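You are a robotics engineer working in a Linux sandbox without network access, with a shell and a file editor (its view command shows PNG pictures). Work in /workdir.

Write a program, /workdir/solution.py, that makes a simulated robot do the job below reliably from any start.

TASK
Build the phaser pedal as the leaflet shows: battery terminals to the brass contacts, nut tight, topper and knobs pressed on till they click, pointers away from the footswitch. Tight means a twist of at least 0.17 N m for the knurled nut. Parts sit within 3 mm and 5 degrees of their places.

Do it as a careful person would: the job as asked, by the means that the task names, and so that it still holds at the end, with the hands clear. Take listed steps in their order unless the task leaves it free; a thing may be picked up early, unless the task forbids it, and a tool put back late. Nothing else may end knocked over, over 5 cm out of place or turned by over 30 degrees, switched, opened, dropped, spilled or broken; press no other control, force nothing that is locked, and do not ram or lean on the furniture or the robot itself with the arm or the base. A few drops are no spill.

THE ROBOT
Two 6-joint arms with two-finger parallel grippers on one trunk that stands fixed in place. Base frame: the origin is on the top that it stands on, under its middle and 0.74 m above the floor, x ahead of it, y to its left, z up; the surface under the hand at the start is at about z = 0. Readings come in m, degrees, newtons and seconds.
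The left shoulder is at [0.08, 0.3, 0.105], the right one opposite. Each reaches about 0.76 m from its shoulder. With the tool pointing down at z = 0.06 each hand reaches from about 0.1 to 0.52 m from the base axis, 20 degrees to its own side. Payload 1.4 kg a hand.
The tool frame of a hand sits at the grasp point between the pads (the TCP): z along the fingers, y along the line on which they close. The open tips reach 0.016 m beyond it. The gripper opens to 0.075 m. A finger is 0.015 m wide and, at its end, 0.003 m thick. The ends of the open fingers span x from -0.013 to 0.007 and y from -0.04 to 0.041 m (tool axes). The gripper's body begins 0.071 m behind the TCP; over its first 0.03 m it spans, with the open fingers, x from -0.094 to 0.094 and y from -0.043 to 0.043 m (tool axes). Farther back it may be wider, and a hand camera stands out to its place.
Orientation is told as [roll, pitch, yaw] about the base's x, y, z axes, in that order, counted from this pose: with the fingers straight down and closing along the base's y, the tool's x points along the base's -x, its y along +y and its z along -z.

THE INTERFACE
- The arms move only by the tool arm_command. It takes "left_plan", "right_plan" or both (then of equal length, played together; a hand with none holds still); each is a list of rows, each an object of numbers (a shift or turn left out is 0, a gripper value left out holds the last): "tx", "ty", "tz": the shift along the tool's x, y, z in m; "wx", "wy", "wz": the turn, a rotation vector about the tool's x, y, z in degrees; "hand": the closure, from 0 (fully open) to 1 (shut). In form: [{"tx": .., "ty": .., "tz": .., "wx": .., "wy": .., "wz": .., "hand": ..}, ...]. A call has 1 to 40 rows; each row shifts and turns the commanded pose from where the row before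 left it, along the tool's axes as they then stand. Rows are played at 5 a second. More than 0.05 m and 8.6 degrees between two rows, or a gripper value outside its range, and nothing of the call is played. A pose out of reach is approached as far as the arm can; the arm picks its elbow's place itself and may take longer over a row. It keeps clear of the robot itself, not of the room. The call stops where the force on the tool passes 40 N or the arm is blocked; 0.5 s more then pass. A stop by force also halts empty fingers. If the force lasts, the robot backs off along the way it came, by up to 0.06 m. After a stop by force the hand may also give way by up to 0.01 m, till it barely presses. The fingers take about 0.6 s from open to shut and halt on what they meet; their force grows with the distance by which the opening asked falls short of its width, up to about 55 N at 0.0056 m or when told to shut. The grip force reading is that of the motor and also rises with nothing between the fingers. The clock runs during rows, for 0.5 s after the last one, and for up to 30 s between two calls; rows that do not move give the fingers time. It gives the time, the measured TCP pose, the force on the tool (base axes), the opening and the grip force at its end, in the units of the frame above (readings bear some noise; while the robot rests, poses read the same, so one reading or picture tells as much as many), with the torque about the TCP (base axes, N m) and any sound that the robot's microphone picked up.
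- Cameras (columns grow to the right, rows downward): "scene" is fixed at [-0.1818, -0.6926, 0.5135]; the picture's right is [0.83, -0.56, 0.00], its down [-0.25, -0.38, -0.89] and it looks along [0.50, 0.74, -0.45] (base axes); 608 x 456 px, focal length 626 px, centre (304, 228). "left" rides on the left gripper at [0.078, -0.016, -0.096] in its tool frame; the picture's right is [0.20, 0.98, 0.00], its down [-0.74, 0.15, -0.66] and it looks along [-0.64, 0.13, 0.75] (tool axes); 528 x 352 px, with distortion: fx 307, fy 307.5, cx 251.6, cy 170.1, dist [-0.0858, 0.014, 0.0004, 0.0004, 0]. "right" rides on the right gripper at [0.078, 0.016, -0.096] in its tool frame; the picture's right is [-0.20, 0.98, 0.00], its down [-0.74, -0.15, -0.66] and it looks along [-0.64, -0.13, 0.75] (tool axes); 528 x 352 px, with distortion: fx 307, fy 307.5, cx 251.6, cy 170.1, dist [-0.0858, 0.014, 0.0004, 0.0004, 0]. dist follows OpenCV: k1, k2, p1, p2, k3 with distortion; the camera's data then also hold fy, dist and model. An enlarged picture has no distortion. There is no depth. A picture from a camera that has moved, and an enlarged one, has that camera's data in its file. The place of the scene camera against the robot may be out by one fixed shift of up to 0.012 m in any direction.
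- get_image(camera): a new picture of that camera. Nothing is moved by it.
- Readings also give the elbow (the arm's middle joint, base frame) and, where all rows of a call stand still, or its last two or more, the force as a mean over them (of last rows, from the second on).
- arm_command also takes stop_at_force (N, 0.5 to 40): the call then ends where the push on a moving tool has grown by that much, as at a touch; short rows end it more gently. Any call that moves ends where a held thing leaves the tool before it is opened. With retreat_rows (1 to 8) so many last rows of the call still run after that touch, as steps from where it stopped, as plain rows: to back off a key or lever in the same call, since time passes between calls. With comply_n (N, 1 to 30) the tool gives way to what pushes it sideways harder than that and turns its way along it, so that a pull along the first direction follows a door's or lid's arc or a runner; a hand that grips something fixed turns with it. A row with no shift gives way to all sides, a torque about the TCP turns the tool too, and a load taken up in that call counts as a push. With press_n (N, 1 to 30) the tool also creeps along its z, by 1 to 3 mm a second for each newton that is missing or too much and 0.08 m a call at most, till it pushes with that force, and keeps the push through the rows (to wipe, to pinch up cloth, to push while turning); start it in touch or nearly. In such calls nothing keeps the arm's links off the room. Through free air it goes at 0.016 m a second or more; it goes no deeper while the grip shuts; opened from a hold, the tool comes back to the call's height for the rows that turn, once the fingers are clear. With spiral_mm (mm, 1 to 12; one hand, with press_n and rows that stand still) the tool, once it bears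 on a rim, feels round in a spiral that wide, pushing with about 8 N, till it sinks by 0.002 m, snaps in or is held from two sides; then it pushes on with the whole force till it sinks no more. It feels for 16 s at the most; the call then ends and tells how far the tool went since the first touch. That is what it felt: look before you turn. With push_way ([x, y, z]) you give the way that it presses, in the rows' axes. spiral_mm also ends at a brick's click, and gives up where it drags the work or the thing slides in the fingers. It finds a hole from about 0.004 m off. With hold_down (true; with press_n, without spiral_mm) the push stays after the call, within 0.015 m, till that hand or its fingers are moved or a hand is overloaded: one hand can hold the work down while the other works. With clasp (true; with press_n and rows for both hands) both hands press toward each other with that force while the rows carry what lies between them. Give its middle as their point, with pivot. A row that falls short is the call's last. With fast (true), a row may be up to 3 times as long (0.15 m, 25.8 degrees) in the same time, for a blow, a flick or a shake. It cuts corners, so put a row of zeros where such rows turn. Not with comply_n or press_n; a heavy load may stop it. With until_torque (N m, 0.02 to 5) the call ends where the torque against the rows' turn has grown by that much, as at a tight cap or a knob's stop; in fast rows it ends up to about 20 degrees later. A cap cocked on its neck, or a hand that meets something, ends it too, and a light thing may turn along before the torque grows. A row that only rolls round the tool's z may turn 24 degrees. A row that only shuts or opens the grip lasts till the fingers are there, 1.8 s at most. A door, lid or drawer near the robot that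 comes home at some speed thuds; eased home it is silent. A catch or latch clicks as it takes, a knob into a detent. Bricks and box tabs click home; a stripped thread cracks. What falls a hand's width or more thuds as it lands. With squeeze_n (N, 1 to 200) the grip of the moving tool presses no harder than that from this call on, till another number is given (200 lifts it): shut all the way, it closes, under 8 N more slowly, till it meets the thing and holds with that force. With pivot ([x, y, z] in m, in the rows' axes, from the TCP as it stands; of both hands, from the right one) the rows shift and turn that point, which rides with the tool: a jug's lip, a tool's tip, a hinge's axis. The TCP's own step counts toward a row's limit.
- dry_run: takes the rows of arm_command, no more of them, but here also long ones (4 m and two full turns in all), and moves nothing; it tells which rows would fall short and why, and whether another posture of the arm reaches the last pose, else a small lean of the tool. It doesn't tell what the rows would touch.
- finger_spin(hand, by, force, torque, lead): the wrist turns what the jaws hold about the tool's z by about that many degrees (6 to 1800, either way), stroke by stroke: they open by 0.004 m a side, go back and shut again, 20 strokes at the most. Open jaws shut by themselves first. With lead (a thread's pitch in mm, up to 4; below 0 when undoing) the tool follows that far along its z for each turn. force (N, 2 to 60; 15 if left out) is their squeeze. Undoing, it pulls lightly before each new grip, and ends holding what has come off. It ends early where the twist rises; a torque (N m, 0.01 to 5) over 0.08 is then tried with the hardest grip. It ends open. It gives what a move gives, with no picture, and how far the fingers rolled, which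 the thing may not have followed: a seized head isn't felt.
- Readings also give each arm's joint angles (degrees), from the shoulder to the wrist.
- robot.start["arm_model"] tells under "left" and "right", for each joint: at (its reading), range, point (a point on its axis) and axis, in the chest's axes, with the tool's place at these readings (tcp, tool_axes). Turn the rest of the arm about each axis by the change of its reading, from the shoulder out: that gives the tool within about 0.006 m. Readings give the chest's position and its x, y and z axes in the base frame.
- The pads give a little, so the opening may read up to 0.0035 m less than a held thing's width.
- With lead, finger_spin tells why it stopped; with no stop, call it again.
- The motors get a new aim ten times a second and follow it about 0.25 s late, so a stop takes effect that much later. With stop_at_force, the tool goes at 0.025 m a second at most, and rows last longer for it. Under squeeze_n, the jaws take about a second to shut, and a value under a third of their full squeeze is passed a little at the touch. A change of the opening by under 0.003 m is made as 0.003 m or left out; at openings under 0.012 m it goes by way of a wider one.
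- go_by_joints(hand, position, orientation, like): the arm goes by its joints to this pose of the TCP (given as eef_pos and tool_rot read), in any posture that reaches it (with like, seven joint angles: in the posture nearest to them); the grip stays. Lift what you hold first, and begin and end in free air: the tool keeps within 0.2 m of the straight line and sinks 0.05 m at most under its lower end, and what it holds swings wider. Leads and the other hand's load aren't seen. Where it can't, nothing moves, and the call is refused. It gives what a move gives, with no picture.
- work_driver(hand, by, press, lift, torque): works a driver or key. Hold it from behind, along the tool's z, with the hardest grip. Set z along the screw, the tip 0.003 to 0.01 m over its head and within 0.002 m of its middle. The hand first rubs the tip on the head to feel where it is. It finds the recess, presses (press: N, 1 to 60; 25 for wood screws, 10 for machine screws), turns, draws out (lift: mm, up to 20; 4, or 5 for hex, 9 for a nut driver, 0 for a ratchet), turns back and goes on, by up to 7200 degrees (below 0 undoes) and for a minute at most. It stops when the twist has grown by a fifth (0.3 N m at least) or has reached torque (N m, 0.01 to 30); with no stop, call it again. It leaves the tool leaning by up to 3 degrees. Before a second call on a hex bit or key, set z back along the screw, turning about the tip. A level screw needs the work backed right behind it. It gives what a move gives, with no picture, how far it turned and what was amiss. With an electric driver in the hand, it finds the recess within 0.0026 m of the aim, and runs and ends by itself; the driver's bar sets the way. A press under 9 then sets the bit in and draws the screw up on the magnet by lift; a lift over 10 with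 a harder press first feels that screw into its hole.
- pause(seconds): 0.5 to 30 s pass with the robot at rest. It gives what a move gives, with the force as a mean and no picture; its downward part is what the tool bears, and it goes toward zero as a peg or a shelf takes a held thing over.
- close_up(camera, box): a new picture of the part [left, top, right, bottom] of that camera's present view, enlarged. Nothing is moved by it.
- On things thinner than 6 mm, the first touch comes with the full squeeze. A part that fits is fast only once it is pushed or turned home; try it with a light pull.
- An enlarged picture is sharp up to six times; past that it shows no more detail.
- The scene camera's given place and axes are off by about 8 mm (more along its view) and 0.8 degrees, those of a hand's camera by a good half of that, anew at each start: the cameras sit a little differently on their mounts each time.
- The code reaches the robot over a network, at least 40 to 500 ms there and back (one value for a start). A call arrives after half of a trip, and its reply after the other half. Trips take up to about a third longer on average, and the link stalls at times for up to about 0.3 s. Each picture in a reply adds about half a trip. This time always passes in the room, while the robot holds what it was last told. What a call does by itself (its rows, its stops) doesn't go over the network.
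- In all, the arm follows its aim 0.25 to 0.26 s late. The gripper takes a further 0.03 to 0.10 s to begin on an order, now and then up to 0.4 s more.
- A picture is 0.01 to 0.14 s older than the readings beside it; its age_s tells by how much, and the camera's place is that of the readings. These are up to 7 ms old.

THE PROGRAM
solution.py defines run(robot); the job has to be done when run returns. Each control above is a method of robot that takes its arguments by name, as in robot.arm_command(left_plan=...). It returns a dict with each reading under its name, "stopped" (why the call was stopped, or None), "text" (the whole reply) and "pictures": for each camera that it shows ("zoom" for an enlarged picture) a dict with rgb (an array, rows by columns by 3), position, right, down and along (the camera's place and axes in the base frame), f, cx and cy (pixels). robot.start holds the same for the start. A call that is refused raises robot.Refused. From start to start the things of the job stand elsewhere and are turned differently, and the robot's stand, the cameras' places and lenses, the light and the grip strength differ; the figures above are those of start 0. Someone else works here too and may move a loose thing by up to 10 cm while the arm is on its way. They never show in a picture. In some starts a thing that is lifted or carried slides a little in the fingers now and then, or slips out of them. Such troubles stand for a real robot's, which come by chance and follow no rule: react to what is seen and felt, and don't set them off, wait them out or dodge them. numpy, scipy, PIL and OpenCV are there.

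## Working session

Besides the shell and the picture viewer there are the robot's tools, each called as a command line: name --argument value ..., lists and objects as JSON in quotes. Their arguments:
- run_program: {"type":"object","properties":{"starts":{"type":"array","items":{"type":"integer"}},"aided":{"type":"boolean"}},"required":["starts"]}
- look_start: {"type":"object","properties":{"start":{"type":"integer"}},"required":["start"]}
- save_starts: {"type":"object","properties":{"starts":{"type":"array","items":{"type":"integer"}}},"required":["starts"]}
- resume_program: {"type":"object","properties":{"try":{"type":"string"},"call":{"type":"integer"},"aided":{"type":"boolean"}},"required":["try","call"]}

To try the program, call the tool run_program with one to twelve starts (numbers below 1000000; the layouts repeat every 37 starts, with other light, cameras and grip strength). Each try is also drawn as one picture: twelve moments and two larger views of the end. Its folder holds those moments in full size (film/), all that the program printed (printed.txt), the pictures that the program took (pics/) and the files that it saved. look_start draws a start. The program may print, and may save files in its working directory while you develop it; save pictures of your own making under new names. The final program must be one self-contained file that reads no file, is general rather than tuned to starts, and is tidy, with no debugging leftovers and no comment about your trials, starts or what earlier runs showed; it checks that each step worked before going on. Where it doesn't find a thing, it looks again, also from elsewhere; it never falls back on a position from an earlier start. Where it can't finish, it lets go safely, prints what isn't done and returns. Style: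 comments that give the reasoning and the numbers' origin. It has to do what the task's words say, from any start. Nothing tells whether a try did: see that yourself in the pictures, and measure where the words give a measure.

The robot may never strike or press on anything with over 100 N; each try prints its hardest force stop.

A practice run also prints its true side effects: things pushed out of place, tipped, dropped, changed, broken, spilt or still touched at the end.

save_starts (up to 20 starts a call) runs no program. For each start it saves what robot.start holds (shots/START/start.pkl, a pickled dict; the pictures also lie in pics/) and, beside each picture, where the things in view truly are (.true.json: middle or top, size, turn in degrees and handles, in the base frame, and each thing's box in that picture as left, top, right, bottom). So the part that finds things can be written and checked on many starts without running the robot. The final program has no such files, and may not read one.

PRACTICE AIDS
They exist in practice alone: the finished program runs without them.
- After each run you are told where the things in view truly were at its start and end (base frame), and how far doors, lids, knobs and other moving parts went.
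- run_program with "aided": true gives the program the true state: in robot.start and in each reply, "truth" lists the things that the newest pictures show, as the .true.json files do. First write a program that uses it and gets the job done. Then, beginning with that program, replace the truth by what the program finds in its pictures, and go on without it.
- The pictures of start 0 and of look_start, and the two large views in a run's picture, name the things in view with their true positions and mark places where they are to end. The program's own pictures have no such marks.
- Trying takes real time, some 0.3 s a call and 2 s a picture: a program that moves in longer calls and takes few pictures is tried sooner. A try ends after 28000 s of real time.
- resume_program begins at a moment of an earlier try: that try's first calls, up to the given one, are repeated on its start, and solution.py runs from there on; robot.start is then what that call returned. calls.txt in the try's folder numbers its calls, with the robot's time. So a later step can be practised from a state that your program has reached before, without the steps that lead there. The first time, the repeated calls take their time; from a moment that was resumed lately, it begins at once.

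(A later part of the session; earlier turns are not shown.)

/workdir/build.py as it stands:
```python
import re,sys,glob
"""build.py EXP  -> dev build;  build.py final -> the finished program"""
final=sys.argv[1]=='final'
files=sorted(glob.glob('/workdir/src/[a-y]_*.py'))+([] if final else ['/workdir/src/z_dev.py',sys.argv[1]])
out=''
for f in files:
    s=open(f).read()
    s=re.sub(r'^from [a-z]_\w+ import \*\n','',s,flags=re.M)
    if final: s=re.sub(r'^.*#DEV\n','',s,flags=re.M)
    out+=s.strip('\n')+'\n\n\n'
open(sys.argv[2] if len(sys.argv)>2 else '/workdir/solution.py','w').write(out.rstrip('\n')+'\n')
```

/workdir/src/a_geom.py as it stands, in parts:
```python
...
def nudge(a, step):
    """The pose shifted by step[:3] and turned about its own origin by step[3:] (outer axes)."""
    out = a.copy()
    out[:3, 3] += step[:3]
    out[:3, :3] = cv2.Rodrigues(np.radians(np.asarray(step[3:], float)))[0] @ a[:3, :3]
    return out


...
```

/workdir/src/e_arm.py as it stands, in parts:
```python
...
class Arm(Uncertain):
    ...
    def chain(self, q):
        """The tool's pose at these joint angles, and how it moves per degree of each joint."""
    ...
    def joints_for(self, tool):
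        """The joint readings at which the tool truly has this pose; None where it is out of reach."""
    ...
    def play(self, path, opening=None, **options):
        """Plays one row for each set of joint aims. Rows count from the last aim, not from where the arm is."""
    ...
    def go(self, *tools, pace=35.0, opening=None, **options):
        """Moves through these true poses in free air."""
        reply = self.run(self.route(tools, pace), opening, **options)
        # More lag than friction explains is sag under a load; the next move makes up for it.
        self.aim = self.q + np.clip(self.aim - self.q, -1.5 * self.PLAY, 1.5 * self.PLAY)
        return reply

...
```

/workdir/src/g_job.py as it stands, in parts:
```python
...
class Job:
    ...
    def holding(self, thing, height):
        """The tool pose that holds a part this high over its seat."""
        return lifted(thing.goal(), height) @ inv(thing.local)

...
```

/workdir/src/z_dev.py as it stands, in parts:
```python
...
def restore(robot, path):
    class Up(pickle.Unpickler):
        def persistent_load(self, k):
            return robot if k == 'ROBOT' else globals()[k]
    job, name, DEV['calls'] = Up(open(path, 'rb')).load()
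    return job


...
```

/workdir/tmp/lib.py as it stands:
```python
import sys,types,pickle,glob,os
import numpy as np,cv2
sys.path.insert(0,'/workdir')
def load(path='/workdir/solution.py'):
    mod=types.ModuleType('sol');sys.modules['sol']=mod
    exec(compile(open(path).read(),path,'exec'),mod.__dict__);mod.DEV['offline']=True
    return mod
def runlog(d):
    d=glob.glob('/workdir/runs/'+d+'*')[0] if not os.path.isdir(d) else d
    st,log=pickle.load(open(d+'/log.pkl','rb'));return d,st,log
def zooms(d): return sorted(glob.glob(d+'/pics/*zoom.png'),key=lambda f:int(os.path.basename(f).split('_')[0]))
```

```bash
cd /workdir; cat src/g_job.py src/z_dev.py
```

```text
from f_eyes import *


# ---------------------------------------------------------------------------------------------
# The job.
# ---------------------------------------------------------------------------------------------

CROSSING = 88.0     # the finished pedal is 72 mm tall, and after a long move a hand may hang 10 mm low
UP = np.array([0.0, 0.0, 1.0])


class Job:
    def __init__(self, robot):
        belief = Belief()
        self.robot = robot
        left, right = self.arms = [Arm(robot, belief, side) for side in ("left", "right")]
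        base = self.base = Thing(belief, "base", BASE)
        board = self.board = Thing(belief, "circuit board", BOARD, left, base, pose((BOARD_X, 0, STANDOFF_TOP)))
        self.shell = Thing(belief, "shell", SHELL, right, base, pose((0, 0, PLATE)))
        self.nut = Thing(belief, "nut", NUT, right, base, pose((FOOTSWITCH_X, 0, PLATE + SHELL_HEIGHT)))
        knobs = [Thing(belief, name, kind, right, board, pose((x - BOARD_X, y, 49.5 - STANDOFF_TOP)))
                 for name, kind, (x, y) in zip(("black knob", "cream knob", "red knob"),
                                               (BLACK_KNOB, CREAM_KNOB, RED_KNOB), POTS)]
        # In the leaflet's order. Each part is fitted by the arm on whose side its tray stands.
        self.parts = [Thing(belief, "right jack", JACK, left, base, pose((*JACK_SEATS[0], PLATE))),
                      Thing(belief, "left jack", JACK, left, base, pose((*JACK_SEATS[1], PLATE), 180)),
                      Thing(belief, "battery", BATTERY, left, base, pose((*BATTERY_SEAT, PLATE))),
                      board, self.shell, self.nut,
                      Thing(belief, "topper", TOPPER, right, base, pose((FOOTSWITCH_X, 0, 58.0))), *knobs]
        self.eyes = Eyes(belief, self.arms, [base] + self.parts)

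    def other(self, arm):
        return self.arms[arm is self.arms[0]]

    # -- Getting about ------------------------------------------------------------------------

    def aloft(self, arm, tool):
        """The pose over this one at which hand and load clear everything, leaning outward if the reach needs it."""
        low = [[0, 0, TIP]] if arm.load is None else apply(arm.load.local, arm.load.kind.shape.corners())
        outward = tool[:3, 3] - arm.points[0]
        axis = np.cross(outward, UP) / norm(outward[:2])
        for lean in range(0, 45, 3):
            high = nudge(tool, np.r_[0, 0, 0, lean * axis])
            high = lifted(high, max(0, CROSSING - apply(high, low)[:, 2].min()))
            if arm.reaches(high, lifted(high, 10)):
                return high
        raise Trouble(f"the {arm.side} hand cannot reach over {tool[:2, 3].round()}")

    def travel(self, arm, tool, opening=None):
        """Goes straight up, then across to the pose over this one."""
        here, path = arm.pose(), [self.aloft(arm, tool)]
        if here[2, 3] < self.aloft(arm, here)[2, 3] - 8:
            path.insert(0, self.aloft(arm, here))
        arm.go(*path, opening=opening)

    def stand_by(self, arm, target):
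        """Stands aside, where its camera sees a point from another side, just past the tips of the open fingers.
        From 430 mm it sees a quarter of a millimetre, and leaves the working hand room to turn."""
        eye = arm.told_mount[:3, 3]
        ray = (np.array([0, 0, TIP + 8]) - eye) / norm(np.array([0, 0, TIP + 8]) - eye)
        way = target[:2] - arm.points[0, :2]
        for pitch, swing, roll in product((-20, -26, -32), (0, 12, -12, 24, -24, 36, -36), (0, 20, -20)):
            tool = hand_pose((0, 0, 0), np.degrees(np.arctan2(way[1], way[0])) + swing * arm.sign, pitch)
            tool = tool @ nudge(np.eye(4), np.r_[0, 0, 0, roll * ray])
            tool[:3, 3] = target - apply(tool, eye + 430 * ray)
            if norm(tool[:2, 3] - arm.points[0, :2]) > 110 and arm.reaches(tool, lifted(tool, 10)):
                trace(f'  standby {pitch} {swing} {roll} {tool[:3, 3]}')   #DEV
                if norm(gap(tool, arm.pose())) > 30 or arm.opening < WIDEST - 5:
                    self.travel(arm, tool, WIDEST)
                return
        trace('NO STANDBY')   #DEV
        self.travel(arm, self.viewpoints(arm)[0], WIDEST)

    # -- Finding things -----------------------------------------------------------------------

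    @staticmethod
    def viewpoints(arm):
        """Over the arm's own tray first, then over the middle of the table, then round about."""
        s = arm.sign
        return [hand_pose(place, yaw, -3) for place, yaw in (
            ((180, s * 215, 155), 0), ((200, s * 60 - 30, 145), -s * 50), ((240, s * 200, 145), s * 5),
            ((190, s * 290, 150), -s * 25), ((190, s * 130, 145), s * 25), ((200, s * 10, 135), -s * 10),
            ((290, s * 120, 140), -s * 35), ((170, s * 340, 150), s * 10), ((300, s * 300, 140), -s * 15),
            ((300, s * 200, 145), -s * 100))]

    def look_round(self, arm, wanted):
        """Takes a wide picture, follows the known things in it and searches it for the wanted ones."""
        picture = arm.picture()
        if arm.load is None:
            self.eyes.see_fingers(arm, picture)
        for thing in self.eyes.things:
            if thing.found and thing.parent is None:
                self.eyes.see(picture, thing)
        return [thing.found or self.eyes.search(arm, picture, thing) for thing in wanted]

    def survey(self):
        """Each hand looks over its tray, then at the base, which ties the two arms' errors together."""
        for arm in self.arms:
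            # The leaflet and other things stand close ahead of the hands, so they draw straight back first.
            arm.go(hand_pose((330, arm.sign * 290, 130)), self.viewpoints(arm)[0])
            mine = sorted((part for part in self.parts if part.arm is arm), key=lambda part: -part.kind.patch)
            self.look_round(arm, mine)
            arm.go(self.viewpoints(arm)[1])
            self.look_round(arm, [self.base] + mine)
            if arm is self.arms[0]:
                arm.go(self.viewpoints(arm)[2])
                self.look_round(arm, [self.base] + mine)
        if not self.base.found:
            self.find(self.base, self.arms[1])

    def find(self, thing, arm):
        """Searches for a thing from where the hand is, then from one viewpoint after another."""
        thing.found = False
        for seeker in (arm, self.other(arm)):
            if self.eyes.search(seeker, seeker.picture(), thing):
                return
        for seeker in (arm, self.other(arm)):
            self.travel(self.other(seeker), self.viewpoints(self.other(seeker))[0])
            for view in self.viewpoints(seeker):
                self.travel(seeker, view, WIDEST if seeker.load is None else None)
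                if self.look_round(seeker, [thing])[0]:
                    return
        raise Trouble(f"the {thing.name} is nowhere to be seen")

    def watch(self, thing):
        """Both cameras look at a part and at the pedal round its seat. Tells whether each of the two was seen."""
        pedal = [part for part in (self.shell, self.board) if part.done and part is not thing] + [self.base]
        points = np.vstack([thing.corners(), apply(thing.goal(), np.vstack([rect(-35, 35, -30, 30, 0),
                                                                            thing.kind.shape.corners()]))])
        seen = [self.eyes.look(arm, *pedal, thing, round_about=points) for arm in (thing.arm, self.other(thing.arm))]
        trace(f"  watch {thing.name}: miss {thing.miss()} doubt {np.sqrt(np.diag(thing.doubt_from(thing.on)))}")   #DEV
        return any(each[-1] for each in seen), any(any(each[:-1]) for each in seen)

    # -- Picking up ---------------------------------------------------------------------------

    def room_for(self, thing, tool, opening):
        """Whether the open fingers can come straight down to this pose without meeting another thing."""
        outlines = np.array(gripper_shape(opening).solids[:-1], object)
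        points = np.vstack([np.linspace(corners[:4], corners[4:], 5).reshape(-1, 3) for corners in outlines])
        points = apply(tool, points.astype(float))
        for other in self.eyes.things:
            back = inv(other.pose())
            if other.found and other is not thing and other.kind.shape.hides(
                    apply(back, tool[:3, 3] + 5000 * UP), apply(back, points), 2.0).any():
                return False
        return True

    def grips(self, thing, at, goal):
        """The tool poses, in a part's own axes, that can take it here and bring it there; the plainest first."""
        kind, arm = thing.kind, thing.arm
        ways = [(turn, lean) for turn in kind.turns for lean in ((0,) if kind is NUT else range(0, 31, 5))]
        for turn, lean in sorted(ways, key=lambda way: way[1] + 0.1 * abs(way[0])):
            grip = hand_pose(kind.hold, turn, -lean) @ pose((0, 0, -TIP))
            # The margin above the seat is for the look before the part goes in, and for the arm's sag.
            if (arm.reaches(at @ grip, lifted(at @ grip, 35), goal @ grip, lifted(goal @ grip, kind.entry + 22))
                    and (thing.parent is not None or self.room_for(thing, at @ grip, kind.width + 12))):
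                yield grip

    def pick(self, thing, grip):
        """Comes down on a part in stages, looking each time, and shuts the fingers on it."""
        arm, kind = thing.arm, thing.kind
        opening = min(kind.width + (14 if thing.parent is None else 9), WIDEST)
        self.travel(arm, thing.pose() @ grip, opening)
        above = np.ptp(kind.shape.corners()[:, 2]) - kind.hold[2] + 8
        for height in (above, 0, 0, 0, None):
            if not self.eyes.look(arm, thing)[0]:
                thing.found = False
                raise Trouble(f"the {thing.name} is no longer where it was")
            miss = gap(thing.pose() @ grip, arm.pose())
            trace(f"  pick {thing.name}: miss {miss} doubt {np.sqrt(np.diag(thing.doubt_from(arm)))}")   #DEV
            if height is None or (norm(miss[:2]) < 1.3 and abs(miss[2]) < 0.9):
                break
            arm.go(lifted(thing.pose() @ grip, height), pace=15)
        arm.stay(opening=0, squeeze_n=kind.squeeze)
        trace(f"  gripped {thing.name}: opening {arm.opening:.1f}")   #DEV
        if not -4.5 < arm.opening - kind.width < 3:
            arm.stay(opening=opening)
            thing.loosen([3, 3, 1, 1, 1, 10])
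            raise Trouble(f"the fingers did not close on the {thing.name}")
        # The jaws shove it to their middle and turn it square to them.
        shove = np.array([0.4, 0.4, 0.3, 1.0, 1.0, 1.5])
        shove[1] += abs((arm.pose()[:3, 1] @ miss[:3]))
        thing.hand_to(arm, shove)
        arm.load = thing
        self.eyes.look(arm, thing)
        trace(f"  held {thing.name}: {gap(thing.local, inv(grip))}")   #DEV

    # -- Fitting ------------------------------------------------------------------------------

    def holding(self, thing, height):
        """The tool pose that holds a part this high over its seat."""
        return lifted(thing.goal(), height) @ inv(thing.local)

    def line_up(self, thing):
        """Brings a held part to just over its seat, correcting on the way down so that no joint has to reverse."""
        arm, kind = thing.arm, thing.kind
        self.travel(arm, self.holding(thing, kind.entry + 12))
        for height in (12, 6, 2.5, 1.5, 1.5, 1.5, None):
            part_seen, pedal_seen = self.watch(thing)
            if not pedal_seen:
                self.find(self.base, self.other(arm))
                return self.line_up(thing)
            if not part_seen:
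                raise Trouble(f"the {thing.name} is not where the hand held it")
            miss = thing.miss()
            if height is None or (miss[2] < kind.entry + 3.5 and norm(miss[:2]) < kind.play):
                return
            arm.go(self.holding(thing, kind.entry + height), pace=15)

    def push(self, thing, force, seconds, **options):
        """Pushes a held part straight down."""
        arm = thing.arm
        reply = arm.stay(int(5 * seconds), press_n=force, push_way=list(-arm.pose()[2, :3]), **options)
        self.base.loosen([0.7, 0.7, 0, 0, 0, 0.5])
        thing.loosen([0.5, 0.5, 0.7, 1, 1, 1])
        return reply

    def let_go(self, thing, parent):
        """Opens the fingers a little and eases the push, so that they do not slide down the part."""
        arm = thing.arm
        thing.hand_to(parent, [0.5, 0.5, 1, 1.5, 1.5, 1.5])
        arm.load = None
        arm.relax(min(thing.kind.width + 9, WIDEST))

    def fit(self, thing):
        arm, kind = thing.arm, thing.kind
        self.stand_by(self.other(arm), thing.goal()[:3, 3] + 10 * UP)
        if not thing.found:
            self.find(thing, arm)
        grip = next(self.grips(thing, thing.pose(), thing.goal()), None)
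        if grip is None:
            raise Trouble(f"no grip will bring the {thing.name} to its seat")
        trace(f"  grip {Rotation.from_matrix((grip @ DOWN)[:3, :3]).as_euler('xyz', degrees=True)}")   #DEV
        self.pick(thing, grip)
        self.line_up(thing)
        checkpoint(self, "over " + thing.name)   #DEV
        self.seat(thing)

    def seat(self, thing):
        arm, kind = thing.arm, thing.kind
        arm.go(self.holding(thing, 0), pace=4)
        self.watch(thing)
        self.push(thing, 5, 1.5)
        self.watch(thing)
        self.let_go(thing, self.base)
        arm.go(self.aloft(arm, arm.pose()))
        self.watch(thing)
        miss = thing.miss()
        thing.done = norm(miss[:2]) < 2.5 and abs(miss[2]) < 1.5 and norm(miss[3:]) < 4
        if not thing.done:
            raise Trouble(f"the {thing.name} is not in its seat")
# development harness
import pickle, os, time, io, traceback
np.set_printoptions(precision=2, suppress=True, linewidth=220)
DEV = dict(calls=0, pics=0, t=0.0, log=[], level=1, ov={}, truth={})
NM = {'pedal base': 'base', 'pedal jack': 'jack', 'block battery': 'battery', 'phaser circuit board': 'board', 'pedal shell': 'shell', 'knurled nut': 'nut', 'footswitch topper': 'topper', 'pointer knob': 'knob'}


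def trace(msg, picture=None, sighting=None, level=1):
    if level <= DEV['level']:
        line = f"{DEV['calls']:3d} {DEV['t']:5.1f} {msg}"
        if not DEV.get('offline'):
            with open('trace.txt', 'a') as f:
                print(line, file=f)
        if DEV.get('offline') or not msg.startswith((' ', 'CHECK')):
            print(line, flush=True)
    if picture is not None and not DEV.get('offline'):
        DEV['log'].append(('fit', picture.number, msg, sighting.camera, sighting.at, sighting.outline(3.0).pixels.astype(np.float32), [k for k, v in globals().items() if isinstance(v, Kind) and v.shape is sighting.shape][:1], [(None if not isinstance(s, Shape) else ([k for k, v in globals().items() if isinstance(v, Kind) and v.shape is s] or [float(np.ptp(np.vstack(s.solids[:1] + s.solids[4:5])[:, 1]) - 12.84)])[0], a, g) for s, a, g in sighting.screens]))


class Recorder:
    def __init__(self, robot):
        self.robot, self.start, self.Refused = robot, robot.start, robot.Refused

    def __getattr__(self, name):
        def call(**k):
            try:
                r = getattr(self.robot, name)(**k)
            except self.robot.Refused as e:
                trace(f'REFUSED {name} {e}')
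                raise
            DEV['calls'] += 1
            DEV['t'] = r.get('time_s', DEV['t'])
            lite = {a: b for a, b in r.items() if a != 'pictures'}
            if name == 'close_up':
                DEV['pics'] += 1
                r['pictures']['zoom']['number'] = DEV['pics']
                lite['zoom'] = {a: b for a, b in r['pictures']['zoom'].items() if a != 'rgb'}
            else:
                extra = [l for l in r['text'].split('\n') if l.strip() and not l.startswith(('time_s', 'left_', 'right_', 'chest')) and 'joints allow' not in l]
                opts = ' '.join(f'{a}={b}' for a, b in k.items() if not a.endswith('_plan') and a != 'push_way')
                side = k.get('hand') or ('left' if 'left_plan' in k else 'right')
                if opts or r['stopped'] or extra or DEV['level'] > 1:
                    trace(f"      {name} {opts} F{np.array(r[side + '_force'])} M{np.array(r[side + '_moment'])} w{1000 * r[side + '_gripper_width']:.1f} {r['stopped']} | {' '.join(extra)[:400]}")
            for t in r.get('truth') or []:
                if t['name'] in NM:
                    DEV['truth'].setdefault(DEV['calls'], []).append(t)
            DEV['log'].append(('call', name, k, lite))
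            return r
        return call


class Pk(pickle.Pickler):
    def persistent_id(self, o):
        if isinstance(o, Recorder):
            return 'ROBOT'
        if isinstance(o, (type, Kind)):
            for k, v in globals().items():
                if v is o:
                    return k


def checkpoint(job, name):
    trace(f'CHECKPOINT {name} at call {DEV["calls"]}')
    if not DEV.get('offline'):
        with open(f'ck{DEV["calls"]}.pkl', 'wb') as f:
            Pk(f).dump((job, name, DEV['calls']))


def restore(robot, path):
    class Up(pickle.Unpickler):
        def persistent_load(self, k):
            return robot if k == 'ROBOT' else globals()[k]
    job, name, DEV['calls'] = Up(open(path, 'rb')).load()
    return job


def show_truth(*names):
    if DEV['truth']:
        k = max(DEV['truth'])
        trace('TRUTH ' + ' | '.join(f"{NM[t['name']]} {np.array(t['centre']) * 1000} z{t['foot_top_z'][0] * 1000:.0f} y{t['yaw']:.0f} t{t['tilt']}" + ''.join(f' {a}={b}' for a, b in t.items() if a not in ('name', 'centre', 'size', 'yaw', 'tilt', 'foot_top_z', 'box')) for t in DEV['truth'][k] if not names or NM[t['name']] in names))


def run(robot):
    t0 = time.time()
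    robot = Recorder(robot)
    try:
        main(robot)
    except Exception:
        print(traceback.format_exc())
    finally:
        print('real', time.time() - t0, 'cpu', time.process_time())
        if not DEV.get('offline'):
            pickle.dump((robot.start, DEV['log']), open('log.pkl', 'wb'))


def truth(*names):
    t = DEV['truth'].get(max(DEV['truth'])) if DEV['truth'] else []
    return ' '.join(f"{NM[x['name']]} {np.array(x['centre']) * 1000} z{x['foot_top_z'][0] * 1000:.0f}-{x['foot_top_z'][1] * 1000:.0f} y{x['yaw']:.0f} t{x['tilt']}" for x in t if NM[x['name']] in names)


def extra(r):
    return ' '.join(l[:100] for l in r['text'].split('\n') if l.strip() and not l.startswith(('time_s', 'left_', 'right_', 'chest')) and 'joints allow' not in l)
```

```bash
cd /workdir; cat tmp/exp.py; cat tmp/mock2.py; cat tmp/ov.py; ls runs; ls runs/025_start1 | head -30; cat tmp/layouts.txt | head -50
```

```text
def main(robot):
    job = Job(robot)
    out = []
    rng = np.random.default_rng(1)
    for arm in job.arms:
        arm.go(hand_pose((330, arm.sign * 290, 130)), hand_pose((280, arm.sign * 60, 135), 20))
        q0 = arm.q.copy()
        def rec(tag, r):
            out.append((arm.side, tag, arm.aim - q0, arm.q - q0, np.array(r[arm.side + '_joint angles'])[arm.JOINTS] - q0))
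        for s in np.r_[np.arange(1, 9), np.arange(7, -9, -1), np.arange(-7, 9)] * 0.15:
            rec('stair', arm.play([q0 + s]))
        for k in range(8):
            c = q0 + rng.uniform(-0.6, 0.6, 6)
            rec('slow', arm.run(list(np.linspace(arm.aim, c, 9))[1:]))
            t = np.arange(1, 17)
            rec('dither', arm.run(list(c + np.outer((1 - t / 16) * 1.0 * np.sin(t * np.pi / 2), np.ones(6)))))
        arm.go(job.viewpoints(arm)[0])
    pickle.dump(out, open('id.pkl', 'wb'))
"""kinematic mock without pictures: things are put at their true places; checks reach, rows and time"""
import pickle,numpy as np,os,sys,json,glob
os.chdir('/tmp')
M={'__name__':'sol'};import types;mod=types.ModuleType('sol');sys.modules['sol']=mod;M=mod.__dict__
exec(compile(open('/workdir/solution.py').read(),'solution.py','exec'),M);Rotation=M['Rotation'];M['DEV']['offline']=True
M['Arm'].PLAY=np.zeros(6);NM=M['NM'];pose=M['pose']
LAY={}
for l in open('/workdir/tmp/layouts.txt'):
    if l[0].isdigit(): k=int(l.split()[0]);LAY[k]=[]
    else:
        n=l.split('[')[0].strip()
        if n in NM: LAY[k].append((NM[n],eval(l[l.index('['):l.index(']')+1]),float(l.split()[-1])))
class Mock:
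    Refused=KeyError
    def __init__(s,k):
        s.start=pickle.load(open(f'/workdir/shots/{k}/start.pkl','rb'));s.T={};s.st=dict(s.start,text='')
        for h in('left','right'):
            r=s.start[h+'_tool_rot'];s.T[h]=M['hand_pose'](1000*np.array(s.start[h+'_eef_pos']),r[2],r[1],r[0])
        s.t=0;s.w=0;s.pics=0
    def arm_command(s,**k):
        for h in s.T:
            assert len(k.get(h+'_plan',[]))<=40
            for r in k.get(h+'_plan',[]):
                t=np.array([r[a] for a in('tx','ty','tz')]);w=np.array([r[a] for a in('wx','wy','wz')])
                F=3 if k.get('fast') else 1;assert np.linalg.norm(t)<.05*F and np.linalg.norm(w)<8.6*F,(t,w)
                D=np.eye(4);D[:3,3]=t*1000;D[:3,:3]=Rotation.from_rotvec(w,degrees=True).as_matrix();s.T[h]=s.T[h]@D;s.t+=.2
                if 'hand' in r: s.st[h+'_gripper_width']=max(0.075*(1-r['hand']),s.w/1000 if r['hand']==1 else 0)
            s.st[h+'_eef_pos']=s.T[h][:3,3]/1000;s.st[h+'_tool_rot']=Rotation.from_matrix((s.T[h]@M['DOWN'])[:3,:3]).as_euler('xyz',degrees=True)
            if h+'_plan' in k:
                a=s.job.arms[h=='right'];q=np.zeros(7);q[a.JOINTS]=a.solve(s.T[h],a.q)[0];s.st[h+'_joint angles']=q
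        s.t+=.8;s.st['time_s']=s.t
        return dict(s.st)
for k in map(int,sys.argv[2:]) if sys.argv[2:] else range(20):
    m=Mock(k);M['DEV']['level']=int(sys.argv[1]);job=m.job=M['Job'](M['Recorder'](m))
    L=LAY[k];out=[]
    for t in job.eyes.things:
        n=t.name.split()[-1];c=[x for x in L if x[0]==n]
        if not c: continue
        L.remove(c[0]);t.put(None,pose((c[0][1][0]*1000,c[0][1][1]*1000,t.kind.tray),c[0][2]+(0 if n in('nut','topper') else 90)),np.ones(6));t.found=True
    def look(arm,*th,**kw): m.t+=.45;m.pics+=1;return [True]*len(th)
    job.eyes.look=look;job.look_round=lambda *a:[True]
    try: job.survey()
    except M['Trouble'] as e: print(k,'survey',e);continue
    for p in job.parts:
        if not p.found or not p.on.found: continue
        m.w=p.kind.width
        try:
            g=next(job.grips(p,p.pose(),p.goal()),None)
            out.append(p.name[:5]+(' none' if g is None else ' %d/%d'%tuple(np.round(Rotation.from_matrix((g@M['DOWN'])[:3,:3]).as_euler('xyz',degrees=True)[[2,1]]))))
            if g is not None: job.fit(p)
        except M['Trouble'] as e: out.append(str(e))
    print(k,round(m.t),m.pics,' | '.join(out))
"""ov.py RUN pics(comma) [cols] [width]: overlays of the fits"""
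from lib import *
d,st,log=runlog(sys.argv[1]);Z=zooms(d);ims=[];cols=int(sys.argv[3]) if len(sys.argv)>3 else 3;W=int(sys.argv[4]) if len(sys.argv)>4 else 528
first=min(e[3]['zoom']['number'] for e in log if e[0]=='call' and e[1]=='close_up');n=sum(1 for e in log if e[0]=='call' and e[1]=='close_up');Z=Z[-n:]
for k in map(int,sys.argv[2].split(',')):
    im=cv2.imread(Z[k-first]);sc=W/im.shape[1];im=cv2.resize(im,(W,int(W*2/3)),interpolation=cv2.INTER_CUBIC);im=np.clip(255*(im/255.)**0.7,0,255).astype('u1')
    fits={}
    for e in log:
        if e[0]=='fit' and e[1]==k: fits[e[2].split(str(k))[0]]=e
    if not os.environ.get('BARE'):
      for j,e in enumerate(fits.values()):
        for u in (e[5]+.5)*sc-.5: cv2.circle(im,tuple(np.round(u*4).astype(int)),3,(0,0,255) if 'FAILED' in e[2] else [(0,255,0),(255,255,0),(255,0,255)][j%3],-1,cv2.LINE_AA,2)
    im=im[::-1,::-1].copy();cv2.putText(im,str(k),(5,18),0,0.55,(0,255,255),1);ims.append(im)
while len(ims)%cols: ims.append(ims[0]*0)
cv2.imwrite('/workdir/tmp/a.png',np.vstack([np.hstack(ims[i:i+cols]) for i in range(0,len(ims),cols)]))
002_start1
003_start1
004_start8
005_start8
006_start8
007_start3
007_start8
008_start8
009_start12
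010_start12
011_start0
011_start1
012_start10
012_start11
012_start13
012_start2
012_start37
012_start4
012_start5
012_start6
012_start7
012_start9
013_start10
013_start13
013_start15
013_start18
013_start2
013_start37
013_start5
013_start7
014_start1
014_start8
015_start1
016_start1
017_start1
018_start1
019_start1
020_start1
021_start1
022_start1
023_start1
024_start1
025_start1
026_start1
026_start8
calls.txt
ck366.pkl
ck387.pkl
ck443.pkl
film
film.png
log.pkl
pics
printed.txt
solution.py
trace.txt
0 [-0.1818 -0.6926  0.5135] 626.4 [0.4, 0.2962, 0.1086] [0.3988, -0.2964, 0.1187] [0.0001, -0.0001, 0.105] 307.0 307.0
     pedal base [0.244, -0.054, 0.034] [0.064, 0.15, 0.067] -108.0
     pedal jack [0.176, 0.23, 0.016] [0.027, 0.016, 0.02] -86.0
     pedal jack [0.231, 0.234, 0.016] [0.027, 0.016, 0.02] -86.0
     block battery [0.296, 0.197, 0.015] [0.046, 0.026, 0.017] -86.0
     phaser circuit board [0.2, 0.161, 0.032] [0.046, 0.068, 0.034] -86.0
     pedal shell [0.24, -0.195, 0.027] [0.058, 0.144, 0.042] -90.0
     knurled nut [0.18, -0.253, 0.011] [0.025, 0.025, 0.009] 0.0
     footswitch topper [0.21, -0.297, 0.013] [0.02, 0.02, 0.014] 0.0
     pointer knob [0.24, -0.253, 0.015] [0.016, 0.016, 0.017] -90.0
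     pointer knob [0.27, -0.297, 0.015] [0.016, 0.016, 0.017] -90.0
     pointer knob [0.3, -0.253, 0.015] [0.016, 0.016, 0.017] -90.0
     pedal leaflet [0.531, 0.249, 0.133] [0.42, 0.193, 0.265] -94.0
     pedal hardware board [0.24, -0.235, 0.005] [0.18, 0.2, 0.009] -90.0
     pedal electronics board [0.238, 0.193, 0.008] [0.17, 0.2, 0.015] -86.0
1 [-0.518   0.9573  0.6442] 626.4 [0.398, 0.2959, 0.112] [0.3985, -0.2966, 0.1187] [-0.0, 0.0001, 0.105] 307.0 307.0
     pedal base [0.302, -0.036, 0.034] [0.064, 0.15, 0.067] -93.0
     pedal jack [0.233, 0.246, 0.016] [0.027, 0.016, 0.02] -68.0
     pedal jack [0.284, 0.267, 0.016] [0.027, 0.016, 0.02] -68.0
     block battery [0.358, 0.253, 0.015] [0.046, 0.026, 0.017] -68.0
     phaser circuit board [0.278, 0.188, 0.032] [0.046, 0.068, 0.034] -68.0
     pedal shell [0.291, -0.143, 0.027] [0.058, 0.144, 0.042] -90.0
     knurled nut [0.231, -0.2, 0.011] [0.025, 0.025, 0.009] 0.0
     footswitch topper [0.261, -0.244, 0.013] [0.02, 0.02, 0.014] 0.0
     pointer knob [0.321, -0.245, 0.015] [0.016, 0.016, 0.017] -90.0
     pedal electronics board [0.304, 0.231, 0.008] [0.17, 0.2, 0.015] -68.0
     pedal leaflet [0.595, 0.293, 0.133] [0.42, 0.193, 0.265] -91.0
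     pedal hardware board [0.291, -0.183, 0.005] [0.18, 0.2, 0.009] -90.0
2 [-0.2036  0.2677  1.3153] 626.4 [0.3979, 0.296, 0.112] [0.3987, -0.2967, 0.119] [0.0001, 0.0, 0.1048] 307.0 307.0
     pedal base [0.268, -0.058, 0.034] [0.064, 0.15, 0.067] -69.0
     pedal jack [0.236, 0.237, 0.016] [0.027, 0.016, 0.02] -102.0
     pedal jack [0.289, 0.226, 0.016] [0.027, 0.016, 0.02] -102.0
     block battery [0.343, 0.173, 0.015] [0.046, 0.026, 0.017] -102.0
     phaser circuit board [0.241, 0.164, 0.032] [0.046, 0.068, 0.034] -102.0
     pedal shell [0.296, -0.201, 0.027] [0.058, 0.144, 0.042] -88.0
     knurled nut [0.238, -0.261, 0.011] [0.025, 0.025, 0.009] 2.0
     footswitch topper [0.269, -0.304, 0.013] [0.02, 0.02, 0.014] 2.0
     pointer knob [0.298, -0.259, 0.015] [0.016, 0.016, 0.017] -88.0
     pointer knob [0.329, -0.302, 0.015] [0.016, 0.016, 0.017] -88.0
     pointer knob [0.358, -0.258, 0.015] [0.016, 0.016, 0.017] -88.0
     pedal hardware board [0.297, -0.241, 0.005] [0.18, 0.2, 0.009] -88.0
     pedal electronics board [0.286, 0.185, 0.008] [0.17, 0.2, 0.015] -102.0
     pedal leaflet [0.593, 0.253, 0.133] [0.42, 0.193, 0.265] -88.0
3 [-0.3349  0.7494  0.3989] 515.7 [0.3974, 0.2963, 0.1122] [0.3987, -0.2967, 0.1193] [0.0, 0.0002, 0.105] 307.0 307.0
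     pedal base [0.255, -0.04, 0.034] [0.064, 0.15, 0.067] -94.0
     pedal jack [0.239, 0.266, 0.016] [0.027, 0.016, 0.02] -87.0
     pedal jack [0.294, 0.269, 0.016] [0.027, 0.016, 0.02] -87.0
     block battery [0.359, 0.232, 0.015] [0.046, 0.026, 0.017] -87.0
     phaser circuit board [0.262, 0.197, 0.032] [0.046, 0.068, 0.034] -87.0
     pedal shell [0.293, -0.161, 0.027] [0.058, 0.144, 0.042] -90.0
```

View /workdir/start0/pics/000_scene.png

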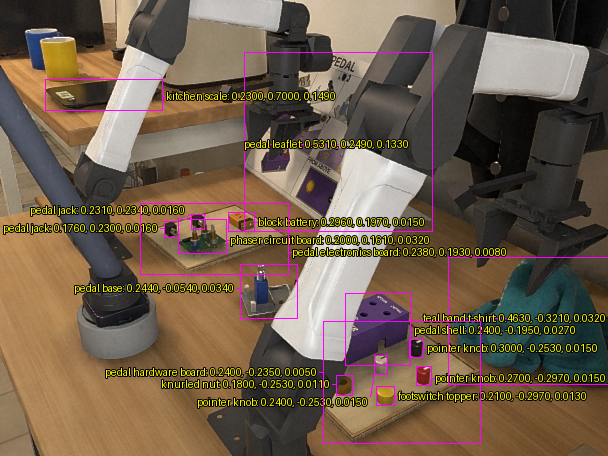

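```bash
cd /workdir; for r in 022 023 024 025; do echo "=== $r"; sed -n '/^def extra/,$p' runs/${r}_start1/solution.py | tail -n +4; done | head -330
```

```text
=== 022
=== 023
=== 024
=== 025

def main(robot):
    job = restore(robot, '/workdir/runs/023_start1/ck330.pkl')
    nut, arm = job.nut, job.arms[1]
    y0 = yaw_of(arm.pose()) - 42 - 27
    arm.take(robot.start); DEV['calls'] = 361
    q = arm.joints_for(hand_pose(nut.goal()[:3, 3] + (5 + TIP) * UP, y0)); arm.aim = q + arm.bearing(q, 21)
    arm.relax(40); nut.done = True
    nut.put(job.base, nut.seat @ pose(yaw=-24 + 3), [.3, .3, .3, .3, .3, 5])
    arm.go(job.aloft(arm, arm.pose())); job.base.loosen([1, 1, 0, 0, 0, 1]); job.watch(nut)
    checkpoint(job, 'nut done')
    for thing in job.parts[6:8]:
        job.stand_by(job.other(arm), thing.goal()[:3, 3] + 10 * UP)
        grip = next(job.grips(thing, thing.pose(), thing.goal()))
        job.pick(thing, grip)
        job.line_up(thing)
        trace(f'{thing.name} lined up {thing.miss()} w {arm.opening}')
        checkpoint(job, 'over')
        arm.go(job.holding(thing, 2), pace=4)
        for f in (0, 3, 6, 9, 12, 15, 18, 22, 26, 30):
            r = arm.press(job.holding(thing, thing.miss()[2]), f)
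            thing.loosen([.3, .3, .5, 1, 1, 1]); job.base.loosen([.3, .3, 0, 0, 0, .2])
            job.watch(thing)
            trace(f'f {f} Fz {arm.push} miss {thing.miss()} {extra(r)} | {truth("topper") if thing.kind is TOPPER else truth("knob")}')
            if extra(r): break
        job.let_go(thing, job.base)
        arm.go(job.aloft(arm, arm.pose())); job.watch(thing); thing.done = True
        trace(f'end {thing.miss()}')
```

```bash
cd /workdir; grep -v "see \|fingers" runs/025_start1/trace.txt | tail -75 | cut -c1-220; cat tmp/idn.py
```

```text
366 439.0   watch nut: miss [ -0.05  -0.18   0.33   0.08   0.09 -20.78] doubt [0.09 0.1  0.1  0.23 0.23 0.75]
366 439.0 CHECKPOINT nut done at call 366
366 439.0   standby -26 24 -20 [ 31.71  92.3  237.03]
369 445.9   pick topper: miss [ -1.12   0.83 -78.91  -1.08  -0.17  -0.24] doubt [0.5  0.21 1.05 0.24 0.24 1.69]
371 448.4   pick topper: miss [  0.13  -0.53 -18.62  -0.57  -0.05  -0.02] doubt [0.46 0.18 0.72 0.22 0.23 1.39]
373 450.0   pick topper: miss [ 0.13 -1.26  0.26 -0.09 -0.09 -0.02] doubt [0.42 0.17 0.6  0.21 0.21 1.23]
374 451.6       arm_command squeeze_n=50 F[-1.6 -1.2  0.8] M[ 0.04 -0.05 -0.02] w18.8 None | 
374 451.6   gripped topper: opening 18.8
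375 451.6   held topper: [ 0.15 -0.28 -0.59  0.26  0.07 -0.06]
378 455.6   watch topper: miss [ 1.16  2.77 27.64 -0.24 -0.32 -0.08] doubt [0.26 0.16 0.24 0.41 0.28 1.48]
381 457.8   watch topper: miss [-1.66 -1.24 19.21 -0.46  0.43 -0.15] doubt [0.24 0.15 0.21 0.34 0.23 1.35]
384 459.9   watch topper: miss [ 0.61 -0.07 16.95  0.04 -0.08 -0.21] doubt [0.22 0.14 0.19 0.3  0.2  1.25]
387 462.1   watch topper: miss [ 0.25 -0.41 11.93  0.07  0.    0.07] doubt [0.21 0.13 0.18 0.27 0.18 1.16]
387 462.1 topper lined up [ 0.25 -0.41 11.93  0.07  0.    0.07] w 18.8
387 462.1 CHECKPOINT over at call 387
391 465.7   watch topper: miss [ 0.03 -0.07  2.76  0.13  0.37 -0.1 ] doubt [0.24 0.16 0.22 0.48 0.34 1.39]
391 465.7 f 0 Fz 0.6 miss [ 0.03 -0.07  2.76  0.13  0.37 -0.1 ]  | topper [253. -34.  69.] z62-75 y-3 t0
394 467.7   watch topper: miss [-0.04  0.06  1.37  0.13  0.23 -0.14] doubt [0.25 0.16 0.22 0.49 0.35 1.51]
394 467.7 f 3 Fz 3.2 miss [-0.04  0.06  1.37  0.13  0.23 -0.14]  | topper [253. -34.  67.] z60-74 y-3 t0
397 469.8   watch topper: miss [-0.02  0.07  1.28  0.18  0.3  -0.18] doubt [0.25 0.17 0.22 0.51 0.35 1.58]
397 469.8 f 6 Fz 6.0 miss [-0.02  0.07  1.28  0.18  0.3  -0.18]  | topper [253. -34.  67.] z60-74 y-3 t0
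400 471.9   watch topper: miss [-0.12  0.1   1.29  0.2   0.37 -0.15] doubt [0.25 0.17 0.22 0.51 0.35 1.62]
400 471.9 f 9 Fz 9.5 miss [-0.12  0.1   1.29  0.2   0.37 -0.15]  | topper [253. -34.  67.] z60-74 y-3 t0
403 474.0   watch topper: miss [-0.19  0.14  1.25  0.3   0.33 -0.04] doubt [0.25 0.17 0.22 0.5  0.35 1.64]
403 474.0 f 12 Fz 12.3 miss [-0.19  0.14  1.25  0.3   0.33 -0.04]  | topper [253. -34.  67.] z60-74 y-3 t0
404 476.1       arm_command  F[ 0.8  1.6 14.5] M[-0.1   0.    0.03] w18.8 None | heard: snap
406 476.1   watch topper: miss [-0.36  0.23  0.18 -0.07  0.24 -0.07] doubt [0.24 0.16 0.22 0.5  0.35 1.65]
406 476.1 f 15 Fz 14.5 miss [-0.36  0.23  0.18 -0.07  0.24 -0.07] heard: snap | topper [252. -34.  66.] z59-73 y-3 t0
411 480.7   watch topper: miss [-0.39  0.15  0.36 -0.39 -0.11 -0.15] doubt [0.21 0.13 0.19 0.35 0.34 1.65]
411 480.7 end [-0.39  0.15  0.36 -0.39 -0.11 -0.15]
411 480.7   standby -20 12 -20 [124.43  93.15 253.74]
414 485.9   pick black knob: miss [  2.5    3.95 -80.96  -0.21   0.31   0.33] doubt [0.46 0.21 0.94 0.21 0.22 0.65]
416 488.3   pick black knob: miss [  0.66   2.18 -21.41  -0.15   0.16   0.09] doubt [0.46 0.18 0.74 0.2  0.21 0.56]
418 489.9   pick black knob: miss [ 1.59  0.15  1.38  0.05 -0.39 -0.15] doubt [0.43 0.17 0.61 0.18 0.2  0.51]
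420 491.5   pick black knob: miss [-0.8  -0.55  0.82 -0.11  0.13 -0.09] doubt [0.39 0.17 0.56 0.17 0.18 0.48]
421 493.1       arm_command squeeze_n=50 F[ 0.2 -0.5 -1.2] M[0.03 0.05 0.01] w15.1 None | 
421 493.1   gripped black knob: opening 15.1
422 493.1   held black knob: [ 1.45 -0.3  -0.54 -0.07  0.46  0.16]
425 496.6   watch black knob: miss [ 0.38  1.15 37.39  0.14  0.   -0.07] doubt [0.27 0.18 0.27 0.37 0.28 0.8 ]
428 498.7   watch black knob: miss [-1.98 -0.87 19.36 -0.32  0.33 -0.22] doubt [0.22 0.14 0.23 0.3  0.23 0.67]
431 500.8   watch black knob: miss [-0.6  -0.14 15.3  -0.17  0.2  -0.04] doubt [0.2  0.13 0.21 0.26 0.2  0.59]
434 502.9   watch black knob: miss [-0.89  0.06 13.34 -0.23  0.05  0.21] doubt [0.19 0.12 0.2  0.24 0.18 0.54]
437 505.0   watch black knob: miss [-1.   -0.39 10.57  0.05  0.25 -0.07] doubt [0.18 0.12 0.19 0.22 0.17 0.49]
440 507.1   watch black knob: miss [-0.84 -0.41 10.48  0.03  0.25 -0.02] doubt [0.17 0.11 0.18 0.21 0.16 0.46]
443 509.2   watch black knob: miss [ 1.54  0.82 12.89  0.03 -0.33 -0.01] doubt [0.17 0.11 0.18 0.2  0.16 0.43]
443 509.2 black knob lined up [ 1.54  0.82 12.89  0.03 -0.33 -0.01] w 15.100000000000001
443 509.2 CHECKPOINT over at call 443
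447 512.7   watch black knob: miss [ 1.9   1.08 10.5   1.09 -0.58 -0.19] doubt [0.23 0.16 0.23 0.42 0.33 0.83]
447 512.7 f 0 Fz 3.2 miss [ 1.9   1.08 10.5   1.09 -0.58 -0.19]  | knob [ 291. -200.   15.] z6-23 y-90 t0 knob [ 321. -245.   15.] z6-23 y-90 t0 knob [323. -36.  70.] z61-78 y-92 t1
450 514.7   watch black knob: miss [ 1.77  0.89 10.53  0.22 -0.34  0.06] doubt [0.24 0.17 0.24 0.43 0.33 0.91]
450 514.7 f 3 Fz 5.9 miss [ 1.77  0.89 10.53  0.22 -0.34  0.06]  | knob [ 291. -200.   15.] z6-23 y-90 t0 knob [ 321. -245.   15.] z6-23 y-90 t0 knob [323. -36.  70.] z61-78 y-92 t0
453 516.8   watch black knob: miss [ 1.69  1.   10.61  0.43 -0.37 -0.03] doubt [0.24 0.17 0.24 0.43 0.33 0.92]
453 516.8 f 6 Fz 11.1 miss [ 1.69  1.   10.61  0.43 -0.37 -0.03]  | knob [ 291. -200.   15.] z6-23 y-90 t0 knob [ 321. -245.   15.] z6-23 y-90 t0 knob [323. -36.  70.] z61-78 y-92 t0
456 519.0   watch black knob: miss [ 1.59  1.06 10.7   0.42 -0.4   0.04] doubt [0.24 0.17 0.24 0.43 0.34 0.93]
456 519.0 f 9 Fz 14.0 miss [ 1.59  1.06 10.7   0.42 -0.4   0.04]  | knob [ 291. -200.   15.] z6-23 y-90 t0 knob [ 321. -245.   15.] z6-23 y-90 t0 knob [323. -36.  70.] z61-78 y-92 t0
459 521.1   watch black knob: miss [ 1.61  1.07 10.67  0.73 -0.55  0.07] doubt [0.24 0.17 0.24 0.42 0.33 0.93]
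459 521.1 f 12 Fz 13.7 miss [ 1.61  1.07 10.67  0.73 -0.55  0.07]  | knob [ 291. -200.   15.] z6-23 y-90 t0 knob [ 321. -245.   15.] z6-23 y-90 t0 knob [323. -36.  70.] z61-78 y-92 t1
462 523.2   watch black knob: miss [ 1.64  1.05 10.62  0.55 -0.44  0.12] doubt [0.24 0.17 0.24 0.43 0.34 0.93]
462 523.2 f 15 Fz 15.3 miss [ 1.64  1.05 10.62  0.55 -0.44  0.12]  | knob [ 291. -200.   15.] z6-23 y-90 t0 knob [ 321. -245.   15.] z6-23 y-90 t0 knob [323. -36.  70.] z61-78 y-92 t0
465 525.3   watch black knob: miss [ 1.59  0.97 10.61  0.15 -0.34 -0.05] doubt [0.24 0.17 0.24 0.42 0.33 0.93]
465 525.3 f 18 Fz 19.5 miss [ 1.59  0.97 10.61  0.15 -0.34 -0.05]  | knob [ 291. -200.   15.] z6-23 y-90 t0 knob [ 321. -245.   15.] z6-23 y-90 t0 knob [323. -36.  70.] z61-78 y-92 t0
468 527.4   watch black knob: miss [ 1.56  0.98 10.6  -0.17 -0.16 -0.07] doubt [0.24 0.17 0.24 0.42 0.33 0.93]
468 527.4 f 22 Fz 23.7 miss [ 1.56  0.98 10.6  -0.17 -0.16 -0.07]  | knob [ 291. -200.   15.] z6-23 y-90 t0 knob [ 321. -245.   15.] z6-23 y-90 t0 knob [323. -36.  69.] z61-78 y-92 t0
471 529.7   watch black knob: miss [ 1.06 -0.92  8.44 -0.42  0.25  0.24] doubt [0.42 0.34 0.46 0.57 0.43 1.03]
471 529.7 f 26 Fz 27.5 miss [ 1.06 -0.92  8.44 -0.42  0.25  0.24]  | knob [ 291. -200.   15.] z6-23 y-90 t0 knob [ 321. -245.   15.] z6-23 y-90 t0 knob [323. -36.  69.] z61-78 y-92 t0
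474 532.0   watch black knob: miss [ 1.3  -1.92  4.27 -0.62  1.57  0.13] doubt [0.51 0.43 0.57 0.58 0.43 1.06]
474 532.0 f 30 Fz 29.0 miss [ 1.3  -1.92  4.27 -0.62  1.57  0.13]  | knob [ 291. -200.   15.] z6-23 y-90 t0 knob [ 321. -245.   15.] z6-23 y-90 t0 knob [323. -37.  69.] z61-78 y-92 t1
479 538.2   watch black knob: miss [ 1.03 -1.78  3.73 -0.63  1.58  0.17] doubt [0.68 0.62 1.13 1.61 1.56 1.83]
479 538.2 end [ 1.03 -1.78  3.73 -0.63  1.58  0.17]
from lib import *
S=load()
for run in ('026_start1','026_start8'):
    d,st,log=runlog(run);D=pickle.load(open(d+'/id.pkl','rb'))
    class Rb: start=st
    for side in('left','right'):
        a=S.Arm(Rb,S.Belief(),side);q=a.joints_for(S.hand_pose((280,a.sign*60,135),20));J=a.chain(q)[1]
        for tag in('slow','dither'):
            E=np.array([J@(x[3]-x[2]) for x in D if x[0]==side and x[1]==tag]);print(run,side,tag,'mean',E.mean(0),'sd',E.std(0))
        if run.endswith('1'): print(np.array([J@(x[3]-x[2]) for x in D if x[0]==side and x[1]=='stair'])[:,:3].T.round(1))
```

```bash
cd /workdir; cat > tmp/exp.py <<'EOF'
def main(robot):
    job = restore(robot, '/workdir/runs/025_start1/ck443.pkl')
    thing, arm = job.parts[7], job.arms[1]
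    rng = np.random.default_rng(2)
    PH = np.array([1, 2, 0, 1, 0, 1])
    out = []
    def glide(tool, rows, env):
        q = arm.joints_for(tool)
        n = len(env)
        base = arm.aim + np.outer(np.minimum(np.arange(1, n + 1) / rows, 1), q - arm.aim)
        path = base + env[:, None] * arm.PLAY * np.sin(np.pi / 2 * (np.arange(1, n + 1)[:, None] + PH))
        arm.play(list(path) + [q])
        return q - arm.q, arm.chain(q)[1] @ (arm.q - q)
    top = job.holding(thing, 34)
    J = arm.chain(arm.joints_for(top))[1]
    print((J @ (arm.PLAY * np.sin(np.pi / 2 * (np.arange(2)[:, None] + PH))).T).T)
    modes = {'none': (8, np.zeros(8)), 'c1.5': (10, np.full(12, 1.5)), 'c2.5': (10, np.full(12, 2.5)), 'c4': (10, np.full(12, 4.0)),
             'd3': (6, np.linspace(3, 0.5, 16)), 'd5': (6, np.linspace(5, 0.5, 16)), 'd4s': (4, np.linspace(4, 1, 12))}
    for name, (rows, env) in modes.items():
        E = []
        for k in range(8):
            t = nudge(top, np.r_[rng.uniform(-3, 3, 2), 0, 0, 0, 0])
            arm.go(t, pace=15)
            dq, e = glide(nudge(t, np.r_[rng.uniform(-1.5, 1.5, 2), -8, 0, 0, 0]), rows, env)
            E.append(np.r_[e[:3], dq])
        E = np.array(E)
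        print(name, 'mean', E.mean(0), 'sd', E.std(0, ddof=1))
EOF
python3 build.py tmp/exp.py
```

```text
(no output)
```

resume_program --try "025_start1" --call 443 --aided true

```text
start 1: the program ran to its end; ended at 771 s after 112 calls; force stops 0; side effects: phaser knob black is still touched; picture: runs/027_start1/film.png
truly, at the start (base frame, m): pedal base middle [0.302, -0.036, 0.034], turned -93.0 degrees; pedal jack middle [0.233, 0.246, 0.016], turned -68.0 degrees; pedal jack middle [0.284, 0.267, 0.016], turned -68.0 degrees; block battery middle [0.358, 0.253, 0.015], turned -68.0 degrees; phaser circuit board middle [0.278, 0.188, 0.032], turned -68.0 degrees; pedal shell middle [0.291, -0.143, 0.027], turned -90.0 degrees; knurled nut middle [0.231, -0.2, 0.011], turned 0.0 degrees; footswitch topper middle [0.261, -0.244, 0.013], turned 0.0 degrees; pointer knob middle [0.321, -0.245, 0.015], turned -90.0 degrees; teal band t-shirt middle [0.513, -0.271, 0.032], its own corners (two of the hem, then the upper outer ends) [[0.434, -0.275, 0.001], [0.506, -0.267, 0.001], [0.562, -0.369, 0.001], [0.458, -0.194, 0.001]], the middle of its top edge [0.597, -0.293, 0.005], 21% lying open; pedal electronics board middle [0.304, 0.231, 0.008], turned -68.0 degrees; pedal leaflet middle [0.595, 0.293, 0.133], turned -91.0 degrees; pedal hardware board middle [0.291, -0.183, 0.005], turned -90.0 degrees; lantern pane middle [0.363, 0.447, -0.217], turned -90.0 degrees; lantern pane middle [0.311, 0.447, -0.217], turned -90.0 degrees; lantern glass board middle [0.285, 0.355, -0.24], turned -90.0 degrees
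truly, at the end (base frame, m): pedal base middle [0.301, -0.036, 0.034], turned -93.0 degrees; pedal jack middle [0.33, -0.019, 0.017], turned 87.0 degrees; phaser circuit board middle [0.333, -0.038, 0.044], turned -93.0 degrees; pedal shell middle [0.302, -0.036, 0.028], turned -92.0 degrees; knurled nut middle [0.252, -0.034, 0.053], turned -24.0 degrees; footswitch topper middle [0.252, -0.034, 0.066], turned -3.0 degrees; pointer knob middle [0.291, -0.2, 0.015], turned -90.0 degrees; pointer knob middle [0.321, -0.245, 0.015], turned -90.0 degrees; pointer knob middle [0.32, -0.036, 0.085], turned -92.0 degrees; pedal hardware board middle [0.291, -0.182, 0.005], turned -90.0 degrees; pedal electronics board middle [0.304, 0.231, 0.008], turned -68.0 degrees; teal band t-shirt middle [0.513, -0.271, 0.032], its own corners (two of the hem, then the upper outer ends) [[0.434, -0.275, 0.001], [0.506, -0.267, 0.001], [0.562, -0.369, 0.001], [0.458, -0.194, 0.001]], the middle of its top edge [0.597, -0.293, 0.005], 21% lying open; pedal leaflet middle [0.595, 0.293, 0.133], turned -91.0 degrees
[[-1.29  0.11  0.13 -0.14  0.17 -0.02]
 [-0.38 -1.09  0.47 -0.15 -0.13  0.  ]]
none mean [-0.75  0.04  1.88 -0.06 -0.07  0.51 -0.63  0.05 -0.03] sd [0.66 0.6  0.84 0.1  0.2  0.29 0.31 0.08 0.09]
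c1.5 mean [-0.66 -0.91  0.88  0.04 -0.04  0.23 -0.49  0.01  0.01] sd [1.25 0.89 1.99 0.12 0.26 0.36 0.14 0.08 0.21]
c2.5 mean [-0.35 -0.32  1.56  0.07 -0.06  0.41 -0.53  0.14 -0.05] sd [0.48 0.62 1.3  0.08 0.21 0.32 0.18 0.07 0.15]
c4 mean [-0.46  0.15  0.78 -0.03 -0.16  0.38 -0.44  0.06 -0.1 ] sd [0.59 0.7  1.08 0.11 0.18 0.22 0.23 0.12 0.04]
d3 mean [-0.47 -0.58  1.63 -0.01  0.09  0.23 -0.41 -0.06  0.01] sd [0.88 0.38 1.54 0.1  0.2  0.22 0.12 0.1  0.18]
d5 mean [-0.19 -0.3   0.23  0.   -0.12  0.21 -0.28 -0.02  0.04] sd [0.77 0.57 1.35 0.13 0.24 0.18 0.13 0.1  0.17]
d4s mean [-0.63 -0.03  0.08 -0.07 -0.1   0.15 -0.26 -0.03 -0.04] sd [0.88 1.   1.24 0.09 0.15 0.34 0.14 0.11 0.17]
real 541.647732257843 cpu 1.947896883
```

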